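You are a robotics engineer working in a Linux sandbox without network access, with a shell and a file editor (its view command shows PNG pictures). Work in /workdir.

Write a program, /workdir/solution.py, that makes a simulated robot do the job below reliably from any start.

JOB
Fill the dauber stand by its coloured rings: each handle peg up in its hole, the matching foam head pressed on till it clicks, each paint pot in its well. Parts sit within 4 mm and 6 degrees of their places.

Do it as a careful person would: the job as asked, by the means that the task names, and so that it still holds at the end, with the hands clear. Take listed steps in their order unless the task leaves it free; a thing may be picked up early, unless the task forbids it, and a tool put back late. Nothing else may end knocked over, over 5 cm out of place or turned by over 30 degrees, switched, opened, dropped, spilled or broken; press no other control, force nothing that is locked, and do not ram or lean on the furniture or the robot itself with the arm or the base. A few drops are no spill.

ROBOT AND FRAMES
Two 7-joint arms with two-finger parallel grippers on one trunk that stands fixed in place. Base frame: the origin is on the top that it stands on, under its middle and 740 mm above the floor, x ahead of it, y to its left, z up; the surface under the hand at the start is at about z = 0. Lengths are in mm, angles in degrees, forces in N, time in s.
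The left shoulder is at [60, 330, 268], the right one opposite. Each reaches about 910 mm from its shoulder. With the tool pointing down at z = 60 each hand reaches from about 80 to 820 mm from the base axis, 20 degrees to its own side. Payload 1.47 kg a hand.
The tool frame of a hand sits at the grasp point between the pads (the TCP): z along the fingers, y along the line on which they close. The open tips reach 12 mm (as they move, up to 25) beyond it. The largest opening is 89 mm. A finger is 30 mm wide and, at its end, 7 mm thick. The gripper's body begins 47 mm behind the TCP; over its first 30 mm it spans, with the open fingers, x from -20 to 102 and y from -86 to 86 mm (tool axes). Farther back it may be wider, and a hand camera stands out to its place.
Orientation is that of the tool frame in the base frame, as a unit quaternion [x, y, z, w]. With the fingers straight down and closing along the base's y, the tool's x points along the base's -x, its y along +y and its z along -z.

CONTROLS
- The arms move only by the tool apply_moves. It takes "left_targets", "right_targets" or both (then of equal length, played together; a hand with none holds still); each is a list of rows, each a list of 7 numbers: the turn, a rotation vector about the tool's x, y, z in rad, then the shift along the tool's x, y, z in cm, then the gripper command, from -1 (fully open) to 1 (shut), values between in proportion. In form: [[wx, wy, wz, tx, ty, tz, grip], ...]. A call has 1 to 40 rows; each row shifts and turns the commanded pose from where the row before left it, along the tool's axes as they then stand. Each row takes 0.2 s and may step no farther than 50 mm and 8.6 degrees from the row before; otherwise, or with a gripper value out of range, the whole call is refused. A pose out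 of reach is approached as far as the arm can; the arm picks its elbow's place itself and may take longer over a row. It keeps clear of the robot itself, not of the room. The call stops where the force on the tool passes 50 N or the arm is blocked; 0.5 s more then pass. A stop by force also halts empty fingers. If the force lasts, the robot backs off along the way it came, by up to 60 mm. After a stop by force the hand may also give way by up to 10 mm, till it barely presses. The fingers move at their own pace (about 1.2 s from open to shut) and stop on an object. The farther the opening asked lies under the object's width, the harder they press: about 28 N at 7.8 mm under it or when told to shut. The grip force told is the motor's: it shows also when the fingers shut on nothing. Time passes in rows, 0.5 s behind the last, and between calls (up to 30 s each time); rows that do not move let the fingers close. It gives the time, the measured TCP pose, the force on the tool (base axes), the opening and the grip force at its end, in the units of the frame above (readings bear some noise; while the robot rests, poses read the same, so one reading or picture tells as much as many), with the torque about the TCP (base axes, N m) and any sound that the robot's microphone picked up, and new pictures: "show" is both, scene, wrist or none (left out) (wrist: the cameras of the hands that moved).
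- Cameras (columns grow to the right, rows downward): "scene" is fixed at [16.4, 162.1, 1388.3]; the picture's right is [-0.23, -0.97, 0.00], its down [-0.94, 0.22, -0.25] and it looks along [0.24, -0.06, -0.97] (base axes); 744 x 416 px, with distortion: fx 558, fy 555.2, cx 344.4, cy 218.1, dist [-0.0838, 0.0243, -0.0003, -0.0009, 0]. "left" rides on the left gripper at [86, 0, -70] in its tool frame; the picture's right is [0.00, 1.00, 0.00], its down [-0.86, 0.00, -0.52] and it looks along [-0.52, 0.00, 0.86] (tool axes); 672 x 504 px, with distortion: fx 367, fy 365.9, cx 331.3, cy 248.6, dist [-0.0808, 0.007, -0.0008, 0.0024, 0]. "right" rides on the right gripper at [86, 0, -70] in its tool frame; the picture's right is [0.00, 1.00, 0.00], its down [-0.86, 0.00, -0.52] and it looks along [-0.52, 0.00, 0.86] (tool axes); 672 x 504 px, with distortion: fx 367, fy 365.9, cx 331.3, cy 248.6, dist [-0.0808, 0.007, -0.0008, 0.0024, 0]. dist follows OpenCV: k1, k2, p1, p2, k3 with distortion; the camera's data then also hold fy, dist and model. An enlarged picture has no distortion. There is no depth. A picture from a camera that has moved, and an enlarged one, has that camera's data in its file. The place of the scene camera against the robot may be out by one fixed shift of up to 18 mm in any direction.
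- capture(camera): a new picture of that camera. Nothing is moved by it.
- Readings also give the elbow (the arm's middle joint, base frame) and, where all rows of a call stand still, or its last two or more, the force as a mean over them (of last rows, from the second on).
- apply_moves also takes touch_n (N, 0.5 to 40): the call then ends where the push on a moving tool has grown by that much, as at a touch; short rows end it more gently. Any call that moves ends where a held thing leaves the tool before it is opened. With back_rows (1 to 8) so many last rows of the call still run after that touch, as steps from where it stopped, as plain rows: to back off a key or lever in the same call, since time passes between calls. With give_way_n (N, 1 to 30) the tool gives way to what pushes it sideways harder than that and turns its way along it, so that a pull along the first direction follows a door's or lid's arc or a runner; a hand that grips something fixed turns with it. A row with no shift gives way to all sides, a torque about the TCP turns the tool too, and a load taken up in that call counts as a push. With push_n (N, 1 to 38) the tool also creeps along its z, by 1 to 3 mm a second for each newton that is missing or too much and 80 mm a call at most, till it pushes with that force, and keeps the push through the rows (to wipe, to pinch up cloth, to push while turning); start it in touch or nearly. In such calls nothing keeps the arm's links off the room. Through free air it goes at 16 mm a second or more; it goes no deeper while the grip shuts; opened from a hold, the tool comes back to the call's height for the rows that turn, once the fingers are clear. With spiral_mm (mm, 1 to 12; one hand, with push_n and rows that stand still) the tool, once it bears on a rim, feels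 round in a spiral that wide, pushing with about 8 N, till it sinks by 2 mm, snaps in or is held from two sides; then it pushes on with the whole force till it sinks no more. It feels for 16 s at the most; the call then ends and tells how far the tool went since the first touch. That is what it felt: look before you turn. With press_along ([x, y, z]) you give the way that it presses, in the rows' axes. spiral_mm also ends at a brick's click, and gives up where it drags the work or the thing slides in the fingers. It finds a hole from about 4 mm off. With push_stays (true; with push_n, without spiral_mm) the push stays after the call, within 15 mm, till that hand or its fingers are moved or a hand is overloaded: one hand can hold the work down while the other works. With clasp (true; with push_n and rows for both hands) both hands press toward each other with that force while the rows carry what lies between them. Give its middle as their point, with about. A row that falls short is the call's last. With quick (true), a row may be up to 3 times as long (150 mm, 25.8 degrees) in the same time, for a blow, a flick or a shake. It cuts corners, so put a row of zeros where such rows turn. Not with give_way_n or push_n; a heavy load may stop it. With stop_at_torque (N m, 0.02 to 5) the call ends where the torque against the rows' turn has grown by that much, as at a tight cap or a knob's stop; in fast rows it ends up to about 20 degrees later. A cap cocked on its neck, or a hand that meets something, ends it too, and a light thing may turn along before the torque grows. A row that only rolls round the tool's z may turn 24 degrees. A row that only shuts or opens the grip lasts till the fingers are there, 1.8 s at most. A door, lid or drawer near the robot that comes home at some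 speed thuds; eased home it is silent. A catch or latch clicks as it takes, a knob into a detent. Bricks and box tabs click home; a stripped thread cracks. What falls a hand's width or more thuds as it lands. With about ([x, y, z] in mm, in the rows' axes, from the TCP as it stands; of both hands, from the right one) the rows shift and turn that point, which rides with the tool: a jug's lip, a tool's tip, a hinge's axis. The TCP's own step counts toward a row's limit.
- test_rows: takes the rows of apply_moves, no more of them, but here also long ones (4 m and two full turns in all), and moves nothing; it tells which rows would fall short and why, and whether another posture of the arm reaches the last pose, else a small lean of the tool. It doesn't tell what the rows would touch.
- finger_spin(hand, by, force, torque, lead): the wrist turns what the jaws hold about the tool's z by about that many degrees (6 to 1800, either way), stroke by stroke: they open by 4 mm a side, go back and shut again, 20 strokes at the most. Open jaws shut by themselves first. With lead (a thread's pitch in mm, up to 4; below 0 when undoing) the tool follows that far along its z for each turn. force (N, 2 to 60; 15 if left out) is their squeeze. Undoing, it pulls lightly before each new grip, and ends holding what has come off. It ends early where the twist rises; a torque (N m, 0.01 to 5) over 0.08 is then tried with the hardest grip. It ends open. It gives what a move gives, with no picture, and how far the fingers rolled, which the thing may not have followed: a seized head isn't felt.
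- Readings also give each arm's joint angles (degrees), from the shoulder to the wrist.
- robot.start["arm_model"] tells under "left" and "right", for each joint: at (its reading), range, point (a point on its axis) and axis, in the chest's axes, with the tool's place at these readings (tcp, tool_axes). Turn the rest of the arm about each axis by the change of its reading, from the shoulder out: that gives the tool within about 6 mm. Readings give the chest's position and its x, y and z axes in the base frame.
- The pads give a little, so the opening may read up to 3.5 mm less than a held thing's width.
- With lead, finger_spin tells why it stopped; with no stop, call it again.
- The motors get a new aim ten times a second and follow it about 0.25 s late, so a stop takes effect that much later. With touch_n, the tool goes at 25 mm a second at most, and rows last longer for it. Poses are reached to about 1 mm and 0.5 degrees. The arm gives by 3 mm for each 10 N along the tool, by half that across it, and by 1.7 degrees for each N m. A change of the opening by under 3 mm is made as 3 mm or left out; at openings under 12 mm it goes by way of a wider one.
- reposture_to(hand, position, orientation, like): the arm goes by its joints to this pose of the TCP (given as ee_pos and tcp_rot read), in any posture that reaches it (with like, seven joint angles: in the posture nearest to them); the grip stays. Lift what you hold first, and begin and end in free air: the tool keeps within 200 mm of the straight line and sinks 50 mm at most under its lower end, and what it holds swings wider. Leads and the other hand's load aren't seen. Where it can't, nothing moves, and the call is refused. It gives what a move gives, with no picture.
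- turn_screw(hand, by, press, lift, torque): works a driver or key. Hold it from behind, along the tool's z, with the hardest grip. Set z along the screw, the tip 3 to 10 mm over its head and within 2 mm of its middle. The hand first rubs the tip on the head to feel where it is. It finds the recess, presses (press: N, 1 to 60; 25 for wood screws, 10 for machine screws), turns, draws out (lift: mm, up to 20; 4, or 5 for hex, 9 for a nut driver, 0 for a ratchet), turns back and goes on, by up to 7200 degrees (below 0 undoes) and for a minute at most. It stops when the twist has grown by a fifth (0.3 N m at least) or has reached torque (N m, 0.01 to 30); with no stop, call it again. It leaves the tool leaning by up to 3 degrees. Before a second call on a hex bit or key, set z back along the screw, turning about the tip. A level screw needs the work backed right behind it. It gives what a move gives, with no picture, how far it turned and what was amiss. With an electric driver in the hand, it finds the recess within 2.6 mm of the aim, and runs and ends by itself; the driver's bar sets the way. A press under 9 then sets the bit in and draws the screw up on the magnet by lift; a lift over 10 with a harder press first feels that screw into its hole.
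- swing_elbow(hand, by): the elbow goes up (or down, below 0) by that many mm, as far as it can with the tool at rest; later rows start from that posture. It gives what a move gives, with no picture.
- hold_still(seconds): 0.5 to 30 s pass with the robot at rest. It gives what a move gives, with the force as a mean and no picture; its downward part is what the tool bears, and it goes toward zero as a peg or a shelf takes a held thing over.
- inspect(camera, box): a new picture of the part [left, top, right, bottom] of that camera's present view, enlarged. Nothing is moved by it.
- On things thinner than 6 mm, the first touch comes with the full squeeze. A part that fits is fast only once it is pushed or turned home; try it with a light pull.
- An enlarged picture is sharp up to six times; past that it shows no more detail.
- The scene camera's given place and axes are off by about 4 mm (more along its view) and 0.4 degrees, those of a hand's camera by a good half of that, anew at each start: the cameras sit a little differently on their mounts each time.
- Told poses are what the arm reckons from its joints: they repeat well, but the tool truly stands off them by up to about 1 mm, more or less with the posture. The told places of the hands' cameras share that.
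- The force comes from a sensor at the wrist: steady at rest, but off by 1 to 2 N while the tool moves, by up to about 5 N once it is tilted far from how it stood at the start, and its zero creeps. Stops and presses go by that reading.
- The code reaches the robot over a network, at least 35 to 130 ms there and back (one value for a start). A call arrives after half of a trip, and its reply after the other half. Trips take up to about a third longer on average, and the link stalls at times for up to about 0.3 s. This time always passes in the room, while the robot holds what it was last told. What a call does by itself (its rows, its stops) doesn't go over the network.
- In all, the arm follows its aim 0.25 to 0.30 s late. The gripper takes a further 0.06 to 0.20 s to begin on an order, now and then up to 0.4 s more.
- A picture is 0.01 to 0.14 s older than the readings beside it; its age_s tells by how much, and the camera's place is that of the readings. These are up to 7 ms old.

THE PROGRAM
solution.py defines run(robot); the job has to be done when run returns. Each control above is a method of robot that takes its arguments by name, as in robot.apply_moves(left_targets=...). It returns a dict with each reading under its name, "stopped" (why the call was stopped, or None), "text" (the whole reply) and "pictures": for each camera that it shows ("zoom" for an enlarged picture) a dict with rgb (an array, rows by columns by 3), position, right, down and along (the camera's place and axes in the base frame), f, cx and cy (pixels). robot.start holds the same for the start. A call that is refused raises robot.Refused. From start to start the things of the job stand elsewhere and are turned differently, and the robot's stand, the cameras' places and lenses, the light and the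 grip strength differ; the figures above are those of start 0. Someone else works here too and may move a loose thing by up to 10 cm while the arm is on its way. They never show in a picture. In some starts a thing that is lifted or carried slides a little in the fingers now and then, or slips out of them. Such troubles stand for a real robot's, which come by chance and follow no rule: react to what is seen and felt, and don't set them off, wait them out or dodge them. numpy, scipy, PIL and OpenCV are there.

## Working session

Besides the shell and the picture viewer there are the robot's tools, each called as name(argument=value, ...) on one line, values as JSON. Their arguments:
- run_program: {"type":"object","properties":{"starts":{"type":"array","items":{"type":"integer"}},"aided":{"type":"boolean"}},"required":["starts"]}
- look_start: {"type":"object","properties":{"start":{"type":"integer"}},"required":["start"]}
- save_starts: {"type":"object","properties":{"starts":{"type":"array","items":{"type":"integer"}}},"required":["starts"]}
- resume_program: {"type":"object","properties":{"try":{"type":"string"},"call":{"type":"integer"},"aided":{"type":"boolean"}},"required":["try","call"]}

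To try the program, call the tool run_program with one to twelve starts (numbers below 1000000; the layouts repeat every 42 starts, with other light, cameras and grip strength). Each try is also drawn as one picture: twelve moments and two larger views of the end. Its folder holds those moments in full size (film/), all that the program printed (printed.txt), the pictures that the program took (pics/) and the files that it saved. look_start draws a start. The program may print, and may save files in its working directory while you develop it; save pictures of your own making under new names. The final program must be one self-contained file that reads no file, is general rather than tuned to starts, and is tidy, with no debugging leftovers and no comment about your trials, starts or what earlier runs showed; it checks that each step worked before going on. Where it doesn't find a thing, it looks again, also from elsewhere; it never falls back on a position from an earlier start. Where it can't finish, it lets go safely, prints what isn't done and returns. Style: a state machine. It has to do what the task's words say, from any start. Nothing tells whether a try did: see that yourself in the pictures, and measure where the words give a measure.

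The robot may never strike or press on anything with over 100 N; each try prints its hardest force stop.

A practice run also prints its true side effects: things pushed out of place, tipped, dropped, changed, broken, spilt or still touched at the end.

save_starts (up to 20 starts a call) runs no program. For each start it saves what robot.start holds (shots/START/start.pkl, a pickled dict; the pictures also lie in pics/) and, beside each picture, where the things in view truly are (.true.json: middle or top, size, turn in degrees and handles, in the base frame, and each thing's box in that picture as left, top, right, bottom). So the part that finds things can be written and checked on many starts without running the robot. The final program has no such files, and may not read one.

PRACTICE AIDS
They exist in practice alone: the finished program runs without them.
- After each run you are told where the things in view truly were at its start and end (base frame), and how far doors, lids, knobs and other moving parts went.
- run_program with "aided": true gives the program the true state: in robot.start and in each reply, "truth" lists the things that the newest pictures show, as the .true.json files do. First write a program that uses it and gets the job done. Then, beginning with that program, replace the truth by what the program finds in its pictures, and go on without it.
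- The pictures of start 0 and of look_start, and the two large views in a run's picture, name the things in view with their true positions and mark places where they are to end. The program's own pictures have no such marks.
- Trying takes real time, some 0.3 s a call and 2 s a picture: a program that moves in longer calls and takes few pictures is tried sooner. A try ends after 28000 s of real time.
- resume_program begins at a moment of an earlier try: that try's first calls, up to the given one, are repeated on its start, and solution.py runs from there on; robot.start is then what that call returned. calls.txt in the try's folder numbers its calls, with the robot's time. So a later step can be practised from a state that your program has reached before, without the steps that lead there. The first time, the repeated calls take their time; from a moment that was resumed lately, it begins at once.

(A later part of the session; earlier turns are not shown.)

```bash
cd /workdir; ls; wc -l src/*.py dev/*.py; cat src/p0_head.py src/p1_sight.py
```

```text
dev
pics
runs
shots
solution.py
src
start0
survey.py
   110 src/p0_head.py
   353 src/p1_sight.py
   222 src/p2_room.py
   255 src/p3_eyes.py
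   256 src/p4_rig.py
    60 dev/collect.py
     9 dev/data.py
    18 dev/dbg1.py
    28 dev/e1.py
    28 dev/e2.py
    52 dev/e3.py
    45 dev/e4.py
    31 dev/fake.py
    26 dev/kin.py
    13 dev/mont.py
    24 dev/ortho.py
    14 dev/t1.py
    14 dev/t1b.py
     7 dev/t2.py
    16 dev/t3.py
    10 dev/v1.py
    23 dev/v2.py
    11 dev/v3.py
    13 dev/v4.py
    10 dev/v5.py
    12 dev/v6.py
    52 dev/v7.py
    32 dev/v8.py
    26 dev/v9.py
    52 dev/vis.py
    62 dev/xlib.py
  1884 total
"""Fill the dauber stand: handles into their holes, foam heads onto the pegs, pots into their wells.

The job is a state machine (class Job).  It rests on three layers:
  Eyes   finds the stand and the parts by fitting their outlines to the hand cameras' pictures,
  Room   tells how far a hand or an arm stays from everything around it,
  Rig    plans and drives the two arms.
Lengths are in mm, angles in degrees unless a name says otherwise, forces in N; all in the base frame.
"""
import itertools
import math
from collections import namedtuple
from dataclasses import dataclass, field

import cv2
import numpy as np
from scipy.optimize import least_squares, linear_sum_assignment
from scipy.spatial.transform import Rotation

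HANDS = ("left", "right")
COLOURS = ("white", "pink", "purple", "red", "green")
KINDS = ("handle", "head", "pot")

# The board and the stand.  The stand's x runs from its wells to its holes, its y along the rows.
BOARD_TOP, BOARD_HALF = 9.0, np.array([175.0, 410.0])
STAND_HALF, STAND_STEP = np.array([52.0, 160.0]), 2.0
SLOT_Y = np.array([-128.0, -64.0, 0.0, 64.0, 128.0])
HOLE_X, HOLE_TOP, HOLE_FLOOR, HOLE_RING = 29.0, 49.0, 17.0, 17.0
WELL_X, WELL_TOP, WELL_FLOOR, WELL_RING = -26.0, 27.0, 15.0, 24.0
SOCKET_RADIUS, SOCKET_TOP = 16.0, 33.0
COLLAR_TOP, PEG_LENGTH = 86.0, 10.0

FULL_OPENING = 89.0
UP = np.array([0.0, 0.0, 1.0])
POINTING_DOWN = np.diag([-1.0, 1.0, -1.0])

Pose = namedtuple("Pose", "p R")


# ---------------------------------------------------------------------------------------- geometry

def unit(v):
    v = np.asarray(v, float)
    return v / np.maximum(np.linalg.norm(v, axis=-1, keepdims=True), 1e-12)


def turn(rotvec):
    return Rotation.from_rotvec(rotvec).as_matrix()


def rotvec_of(matrix):
    return Rotation.from_matrix(matrix).as_rotvec()


def about_z(degrees):
    return turn(np.multiply.outer(np.radians(degrees), UP))


def wrapped(degrees):
    return (degrees + 180.0) % 360.0 - 180.0


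def angle_between(a, b):
    return math.degrees(math.acos(np.clip(np.dot(unit(a), unit(b)), -1.0, 1.0)))


def frame_around(axis):
    """A rotation whose z column is the axis."""
    x = unit(np.cross([0.0, 1.0, 0.0] if abs(axis[1]) < 0.8 else [1.0, 0.0, 0.0], axis))
    return np.column_stack([x, np.cross(axis, x), axis])


def tool_axes(yaw, lean=0.0):
    """Fingers down, closing level.  At yaw 0 the camera is on the robot's side; a lean above 0 lowers it."""
    return about_z(yaw) @ turn([0.0, -math.radians(lean), 0.0]) @ POINTING_DOWN


def yaw_of(R):
    return math.degrees(math.atan2(-R[0, 1], R[1, 1]))


def between(a, b, steps, laps=0):
    """Poses along the straight way from a to b (without a); laps adds whole turns about the vertical."""
    swing = wrapped(yaw_of(b.R) - yaw_of(a.R)) + 360.0 * laps
    rest = rotvec_of(a.R.T @ about_z(-swing) @ b.R)
    share = np.arange(1, steps + 1) / steps
    return Pose(a.p + np.outer(share, b.p - a.p), about_z(share * swing) @ a.R @ turn(np.outer(share, rest)))


def steps_between(a, b, step_mm, step_degrees, laps=0):
    swing = wrapped(yaw_of(b.R) - yaw_of(a.R)) + 360.0 * laps
    rest = math.degrees(np.linalg.norm(rotvec_of(a.R.T @ about_z(-swing) @ b.R)))
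    return max(1, math.ceil(np.linalg.norm(b.p - a.p) / step_mm), math.ceil((abs(swing) + rest) / step_degrees))


@dataclass
class Place:
    """Where a flat-standing thing is: its middle on the table and its turn."""
    xy: np.ndarray
    yaw: float

    @property
    def pose(self):
        return Pose(np.append(self.xy, 0.0), about_z(self.yaw))

    def to_base(self, local):
        return np.asarray(local, float) @ about_z(self.yaw).T + np.append(self.xy, 0.0)

    def to_local(self, points):
        return (np.asarray(points, float) - np.append(self.xy, 0.0)) @ about_z(self.yaw)


# ---------------------------------------------------------------------------------------- pictures and shapes

MATERIALS = COLOURS + ("black", "wood", "brown", "any")
WHITE, BLACK, WOOD, BROWN, ANY = (MATERIALS.index(name) for name in ("white", "black", "wood", "brown", "any"))
OWN, BACKGROUND = -1, -2            # in a profile: the part's own colour; beside an outline: whatever lies behind

# Profiles from the foot up: (height, radius, material of the band that starts there).
PROFILES = {
    "pot": [(0, 0, OWN), (0.01, 15.8, OWN), (1.2, 16.9, OWN), (12, 17.1, WHITE), (30.3, 17, ANY), (33.1, 16.9, BLACK),
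            (44.3, 16.9, BLACK), (45, 16, BLACK), (45.01, 11.6, OWN), (45.02, 0, OWN)],
    "head": [(0.02, 0, ANY), (0.01, 4, WHITE), (0, 16.6, WHITE), (12, 16.6, WHITE), (12.01, 15, OWN), (15.9, 19.7, OWN),
             (21, 20.3, OWN), (30.1, 20.3, OWN), (34.4, 18.2, OWN), (39.1, 14.5, OWN), (41.9, 9.3, OWN), (42.5, 0, OWN)],
    "handle": [(0, 0, OWN), (0.01, 5.9, OWN), (80, 5.9, WOOD), (80.01, 10, WOOD), (86, 10, WOOD), (86.01, 4, WOOD),
               (96, 3.8, WOOD), (96.01, 0, WOOD)],
}
PROFILES["handle in socket"] = [(0, 0, BROWN), (0.01, 15.8, BROWN), (23.8, 15.9, BROWN), (23.81, 5.9, OWN),
                                *PROFILES["handle"][2:]]

Edges = namedtuple("Edges", "points across inner outer")    # `across` points from the inner side to the outer
Outline = namedtuple("Outline", "edges patches materials")  # patches are spots well inside, of these materials


def ramp(x, zero, one):
    return np.clip((x - zero) / (one - zero), 0.0, 1.0)


def circle(count):
    angles = (np.arange(count) + 0.5) * 2 * math.pi / count
    return np.column_stack([np.cos(angles), np.sin(angles), np.zeros(count)])


def select(table, keep):
    return type(table)(*(column[keep] for column in table))


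def placed(pose, points):
    return points @ pose.R.T + pose.p


class Solid:
    """A solid of revolution about its z axis, made of conical bands."""
    SPACING = 2.6

    def __init__(self, profile, colour):
        self.heights, self.radii, materials = np.array(profile, float).T
        self.materials = np.append(np.where(materials == OWN, colour, materials)[:-1].astype(int), BACKGROUND)
        self.slopes = np.diff(self.radii) / np.diff(self.heights)
        self.length, self.radius = self.heights.max(), self.radii.max()
        self.middle = self.length / 2 * UP
        rims = [(circle(int(2 * math.pi * r / self.SPACING)), h, r) for h, r in zip(self.heights, self.radii) if r > 1]
        self.rim_points = np.vstack([ring * r + h * UP for ring, h, r in rims])
        self.rim_tangents = np.vstack([np.cross(UP, ring) for ring, _, _ in rims])
        counts = np.ceil(np.hypot(np.diff(self.heights), np.diff(self.radii)) / self.SPACING).astype(int)
        counts[np.abs(self.slopes) > 20] = 0
        self.side_bands = np.repeat(np.arange(len(counts)), counts)
        self.side_heights = np.concatenate([h + (np.arange(n) + 0.5) / max(n, 1) * rise
                                            for h, rise, n in zip(self.heights, np.diff(self.heights), counts)])

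    def radius_at(self, height):
        """The radius that each band's cone has at a height."""
        return self.radii[:-1] + self.slopes * (height - self.heights[:-1])

    def rest_height(self, axis):
        """How high the middle lies above the floor when the solid rests with its axis so."""
        return np.max(self.radii * math.hypot(axis[0], axis[1]) - (self.heights - self.middle[2]) * axis[2])

    def cast(self, eye, targets):
        """The material that the eye sees toward each target, and how far behind the target it lies."""
        rays = unit(targets - eye)
        rho, lift = self.radius_at(eye[2]), rays[:, 2:] * self.slopes
        a = 1.0 - rays[:, 2:] ** 2 - lift ** 2
        b = rays[:, :2] @ eye[:2, None] - lift * rho
        with np.errstate(invalid="ignore", divide="ignore"):
            root = np.sqrt(b * b - a * (eye[:2] @ eye[:2] - rho ** 2))
            depths = np.stack([(-b - root) / a, (-b + root) / a])
            heights = eye[2] + depths * rays[:, 2:]
            on_band = (heights - self.heights[:-1]) * (heights - self.heights[1:]) <= 0
        depths = np.where(on_band, depths, 1e6).min(axis=0)
        nearest = depths.min(axis=1)
        bands = np.where(nearest < 1e6, depths.argmin(axis=1), -1)
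        return self.materials[bands], nearest - np.linalg.norm(targets - eye, axis=1)

    def outline(self, eye, margin):
        """The edges that an eye sees, with the materials that lie a margin to either side of them."""
        bands, heights = self.side_bands, self.side_heights
        cosine = self.radius_at(eye[2])[bands] / max(math.hypot(eye[0], eye[1]), 1e-6)
        bands, heights, cosine = (np.tile(x[np.abs(cosine) < 1], 2) for x in (bands, heights, cosine))
        angles = math.atan2(eye[1], eye[0]) + np.arccos(cosine) * np.repeat([1, -1], len(bands) // 2)
        radial = np.column_stack([np.cos(angles), np.sin(angles), np.zeros(len(angles))])
        radii = self.radii[bands] + self.slopes[bands] * (heights - self.heights[bands])
        points = np.vstack([self.rim_points, radial * radii[:, None] + heights[:, None] * UP])
        tangents = np.vstack([self.rim_tangents, radial * self.slopes[bands, None] + UP])
        across = unit(np.cross(tangents, points - eye))
        (one, one_depth), (two, two_depth) = (self.cast(eye, points + side * across) for side in (-0.02, 0.02))
        keep = (one != two) & (np.minimum(one_depth, two_depth) > -2.5)
        points, across = points[keep], across[keep] * np.where(one[keep] == BACKGROUND, -1.0, 1.0)[:, None]
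        inner, outer = (self.cast(eye, points + side * across)[0] for side in (-margin, margin))
        edges = select(Edges(points, across, inner, outer), (inner != outer) & (inner != BACKGROUND))
        spine = np.outer(np.clip(edges.points[::2, 2], self.radius, self.length - self.radius), UP)
        patches = 0.45 * edges.points[::2] + 0.55 * spine
        materials = self.cast(eye, patches)[0]
        return Outline(edges, patches[materials >= 0], materials[materials >= 0])

    @staticmethod
    def along(edges, sight):
        return np.cross(edges.across, sight)


class Flat:
    """Edges that lie level and look the same from everywhere."""

    def __init__(self, points, across, inner, outer, inset):
        inner, outer = (np.broadcast_to(material, len(points)) for material in (inner, outer))
        self.whole = Outline(Edges(points, across, inner, outer), (points - inset * across)[::3], inner[::3])
        self.middle = points.mean(axis=0)

    def outline(self, eye, margin):
        return self.whole

    @staticmethod
    def along(edges, sight):
        return np.cross(edges.across, UP)


def ring_shape(colours, slots=range(5)):
    """The outer edges of the stand's coloured rings, in the stand's frame."""
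    rings = [(circle(int(1.6 * rim)), rim, np.array([x, SLOT_Y[slot], z]), colours[slot]) for slot in slots
             for x, z, rim in ((HOLE_X, HOLE_TOP, HOLE_RING), (WELL_X, WELL_TOP, WELL_RING))]
    return Flat(np.vstack([centre + rim * ring for ring, rim, centre, _ in rings]), np.vstack([r[0] for r in rings]),
                np.concatenate([[colour] * len(ring) for ring, _, _, colour in rings]), WOOD, 2.6)


def board_shape():
    """The edges of the board's top, in the board's frame."""
    points, across = [], []
    for axis in (0, 1):
        for side in (-1.0, 1.0):
            for position in np.arange(15.0 - BOARD_HALF[1 - axis], BOARD_HALF[1 - axis], 20.0):
                points.append([*np.roll([side * BOARD_HALF[axis], position], axis), BOARD_TOP])
                across.append([*np.roll([side, 0.0], axis), 0.0])
    return Flat(np.array(points), np.array(across), WOOD, ANY, 8.0)


class Camera:
    """What is known of a hand's camera: where it sits on the tool and how it renders white."""
    TILT = 31.0

    def __init__(self):
        self.told_mount = Pose(np.array([86.0, 0.0, -70.0]), turn([0.0, -math.radians(self.TILT), 0.0]) @ about_z(90.0))
        self.mount = self.told_mount
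        self.cast = np.array([0.06, -0.10])


class Picture:
    """A hand camera's picture, with the tool's pose and what each pixel's colour looks like."""
    SIDE = 2.5                      # pixels from an edge at which the colours beside it are read

    def __init__(self, data, camera, tcp, opening):
        self.camera = camera
        self.tool = Pose(tcp, np.column_stack([data["right"], data["down"], data["along"]]) @ camera.told_mount.R.T)
        self.focal, self.centre = np.array([data["f"], data["fy"]]), np.array([data["cx"], data["cy"]])
        self.distortion = np.array(data["dist"], float)
        self.rgb = cv2.GaussianBlur(data["rgb"].astype(np.float32), (0, 0), 0.7)
        self.size = np.array(self.rgb.shape[1::-1])
        self.free = self.mask_fingers(opening)
        self.classify()

    # -- geometry

    @property
    def pose(self):
        mount = self.camera.mount
        return Pose(placed(self.tool, mount.p), self.tool.R @ mount.R)

    def project(self, points):
        pose = self.pose
        local = (points - pose.p) @ pose.R
        x, y = np.moveaxis(np.clip(local[..., :2] / np.maximum(local[..., 2:], 1.0), -1.6, 1.6), -1, 0)
        k1, k2, p1, p2, _ = self.distortion
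        r2 = x * x + y * y
        gain = 1.0 + r2 * (k1 + k2 * r2)
        return np.stack([x * gain + 2 * p1 * x * y + p2 * (r2 + 2 * x * x),
                         y * gain + 2 * p2 * x * y + p1 * (r2 + 2 * y * y)], axis=-1) * self.focal + self.centre

    def at_height(self, pixels, z):
        """The points at a height that some pixels show."""
        plain = (np.asarray(pixels, float).reshape(-1, 1, 2) - self.centre) / self.focal
        plain = cv2.undistortPoints(plain, np.eye(3), self.distortion)[:, 0]
        pose = self.pose
        rays = np.column_stack([plain, np.ones(len(plain))]) @ pose.R.T
        return pose.p + rays * ((z - pose.p[2]) / np.minimum(rays[:, 2], -0.05))[:, None]

    def mm_per_pixel(self, point):
        return np.linalg.norm(point - self.pose.p) / self.focal[0]

    def mask_fingers(self, opening):
        free = np.full(self.rgb.shape[:2], 255, np.uint8)
        tip, half = fingertip(opening), opening / 2
        for side in (-1, 1):
            for sections in (((0, 1, 7), (-13, 1, 11), (-38, 1, 16)),
                             ((-28, 6, 15), (-38, 5, 24), (-50, 5, 28), (-62, 12, 40))):
                corners = np.array([(x, side * (half + y), tip + z) for z, *ys in sections for y in ys for x in (-15, 15)])
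                hull = cv2.convexHull(self.project(placed(self.tool, corners)).astype(np.int32))
                cv2.fillConvexPoly(free, hull, 0)
        return cv2.erode(free, np.ones((9, 9), np.uint8), borderValue=0) > 0

    def lookup(self, table, pixels, *more):
        columns, rows = np.moveaxis(np.clip(np.rint(pixels), 0, self.size - 1).astype(int), -1, 0)
        return table[(rows, columns, *more)]

    # -- colour

    def classify(self):
        logs = np.log(self.rgb + 4.0)
        self.cast = self.camera.cast
        self.chroma = logs[..., ::2] - logs[..., 1:2] - self.cast.astype(np.float32)
        light = logs.mean(axis=2)
        light -= np.percentile(light[self.free], 65)
        red, blue = self.chroma[..., 0], self.chroma[..., 1]
        paint = 0.87 * red + 0.49 * blue            # light from the wood leaves this as it is
        woodiness = 0.49 * red - 0.87 * blue + 0.17 * np.minimum(light, 0.0)
        hue = np.degrees(np.arctan2(blue + 0.12, red - 0.05))

        def hues(low, high):
            return ramp(hue, low - 4.0, low + 4.0) * ramp(hue, high + 4.0, high - 4.0)

        plain, dull = ramp(np.abs(paint), 0.25, 0.13), ramp(np.abs(paint), 0.42, 0.27)
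        self.likeness = np.stack([
            plain * ramp(woodiness, 0.22, 0.12) * ramp(light, -1.1, -0.7),
            ramp(paint, 0.17, 0.3) * hues(19.0, 47.0),
            ramp(paint, 0.12, 0.25) * hues(47.0, 110.0),
            ramp(paint, 0.2, 0.35) * hues(-30.0, 21.0),
            ramp(paint, -0.12, -0.25),
            dull * ramp(light, -0.35, -0.6),
            plain * ramp(woodiness, 0.08, 0.16),
            dull * ramp(light, -0.2, -0.45) * ramp(woodiness, -0.15, -0.03),
            np.ones_like(light)], axis=2).astype(np.float32)

    def colours_at(self, pixels):
        flat = pixels.reshape(len(pixels), -1, 2).astype(np.float32)
        return cv2.remap(self.rgb, flat, None, cv2.INTER_LINEAR,
                         borderMode=cv2.BORDER_REPLICATE).reshape(*pixels.shape[:-1], 3)

    def side_agreement(self, pixels, normals, inner, outer):
        """How well the colours on both sides of some edge pixels suit the materials expected there."""
        inside, outside = pixels - self.SIDE * normals, pixels + self.SIDE * normals
        stands_out = np.where((inner > WHITE) & (inner < BLACK), 1.0, 0.0)
        beyond = np.where(outer == BACKGROUND, 1.0 - stands_out * self.lookup(self.likeness, outside, inner),
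                          self.lookup(self.likeness, outside, outer))
        return (0.1 + 0.9 * self.lookup(self.likeness, inside, inner)) * (0.2 + 0.8 * beyond)


def contrast(one, two):
    """From 0 for two like colours to 1 for a plain edge."""
    step = np.linalg.norm(one - two, axis=-1) / (np.linalg.norm(one + two, axis=-1) / 2 + 30.0)
    return step ** 2 / (step ** 2 + 0.05 ** 2)


class Sighting:
    """A shape at a pose, as one picture would show it; `hidden` tells which points other things cover."""

    def __init__(self, picture, shape, pose, hidden=None):
        self.picture, self.pose = picture, pose
        scale = picture.mm_per_pixel(placed(pose, shape.middle))
        eye = np.linalg.solve(pose.R, picture.pose.p - pose.p)
        edges, patches, materials = shape.outline(eye, Picture.SIDE * scale)
        points = placed(pose, np.vstack([edges.points, patches]))
        pixels = picture.project(points)
        seen = picture.lookup(picture.free, pixels)
        if hidden is not None and seen.any():
            seen[seen] = ~hidden(points[seen], picture.pose.p)
        on_edges, on_patches = seen[:len(edges.points)], seen[len(edges.points):]
        self.share = on_edges.mean() if len(on_edges) else 0.0
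        self.edges, self.pixels = select(edges, on_edges), pixels[:len(on_edges)][on_edges]
        self.patches, self.materials = pixels[len(on_edges):][on_patches], materials[on_patches]
        along = shape.along(self.edges, unit(self.edges.points - eye))
        ahead = picture.project(placed(pose, self.edges.points + 0.1 * along)) - self.pixels
        aside = picture.project(placed(pose, self.edges.points + 0.1 * self.edges.across)) - self.pixels
        self.normals = unit(ahead[:, ::-1] * [1.0, -1.0])
        self.normals *= np.sign((self.normals * aside).sum(axis=1))[:, None]
        self.found = self.quality = None

    def is_usable(self):
        return len(self.pixels) >= 12 and len(self.patches) >= 3

    def patch_agreement(self, shifts):
        return self.picture.lookup(self.picture.likeness, self.patches + shifts[:, None], self.materials).mean(axis=1)

    def slide(self, reach, step):
        """The shift within some pixels at which the outline suits the picture best, and its score there."""
        line = np.arange(-(reach // step), reach // step + 1) * step
        shifts = np.stack(np.meshgrid(line, line), axis=-1).reshape(-1, 2)
        every = slice(None, None, max(1, len(self.pixels) // 50))
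        edges, normals, pixels = select(self.edges, every), self.normals[every], self.pixels[every] + shifts[:, None]
        sides = (self.picture.lookup(self.picture.rgb, pixels + side * normals) for side in (-0.8 * step, 0.8 * step))
        fitting = contrast(*sides) * self.picture.side_agreement(pixels, normals, edges.inner, edges.outer)
        scores = fitting.mean(axis=1) * np.sqrt(self.patch_agreement(shifts))
        return shifts[scores.argmax()], scores.max()

    def match(self, reach):
        """Find each edge in the picture, within some pixels across it."""
        offsets = np.arange(-reach - 1.5, reach + 1.6, 0.5)
        pixels = self.pixels[:, None] + offsets[:, None] * self.normals[:, None]
        along = self.normals[:, None, ::-1] * [1.0, -1.0]
        colours = sum(self.picture.colours_at(pixels + side * along) for side in (-1.2, 0.0, 1.2)) / 3
        slope = np.linalg.norm(colours[:, 4:] - colours[:, :-4], axis=2)
        before, here, after = slope[:, :-2], slope[:, 1:-1], slope[:, 2:]
        quality = contrast(colours[:, 5:-1], colours[:, 1:-5]) * (here >= before) * (here > after)
        quality *= self.picture.side_agreement(pixels[:, 3:-3], self.normals[:, None],
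                                               self.edges.inner[:, None], self.edges.outer[:, None])
        rank = quality * np.sqrt(np.sqrt(here)) / (1.0 + (offsets[3:-3] / reach) ** 2)
        best = np.arange(len(rank)), rank.argmax(axis=1)
        bend = np.minimum(before[best] + after[best] - 2 * here[best], -1e-6)
        offset = offsets[3:-3][best[1]] + np.clip(0.25 * (before[best] - after[best]) / bend, -0.25, 0.25)
        self.found, self.quality = self.pixels + offset[:, None] * self.normals, quality[best]
        return self

    def misses(self, pose):
        """Pixels by which the edges of the shape at a pose miss those found."""
        return ((self.picture.project(placed(pose, self.edges.points)) - self.found) * self.normals).sum(axis=1)

    def score(self):
        """From 0 to 1: how much of the outline the picture bears out."""
        if not self.is_usable():
            return 0.0
        closeness = np.exp(-0.5 * (self.match(2.5).misses(self.pose) / 1.3) ** 2)
        return float((self.quality * closeness).mean() * np.sqrt(self.patch_agreement(np.zeros((1, 2)))[0]))


def fit(shape, pictures, pose_of, start, prior, reaches, hidden=None):
    """The parameters at which a shape's edges lie best on those in the pictures.

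    pose_of maps parameters to a pose; prior maps them to misses in units of their spread.
    """
    x = np.array(start, float)
    for reach in reaches:
        pose = pose_of(x)
        sightings = [Sighting(picture, shape, pose, hidden) for picture in pictures]
        sightings = [sighting.match(reach) for sighting in sightings if sighting.is_usable()]
        if not sightings:
            break
        weights = np.sqrt(np.concatenate([sighting.quality for sighting in sightings]))
        tolerance = max(0.6, reach / 4)

        def residuals(x):
            pose = pose_of(x)
            misses = np.concatenate([sighting.misses(pose) for sighting in sightings])
            softened = np.sign(misses) * tolerance * np.sqrt(np.log1p((misses / tolerance) ** 2))
            return np.concatenate([weights * softened, prior(x)])

        x = least_squares(residuals, x, method="lm", diff_step=None, xtol=1e-3, ftol=1e-3, max_nfev=12 * (len(x) + 1)).x
    return x
```

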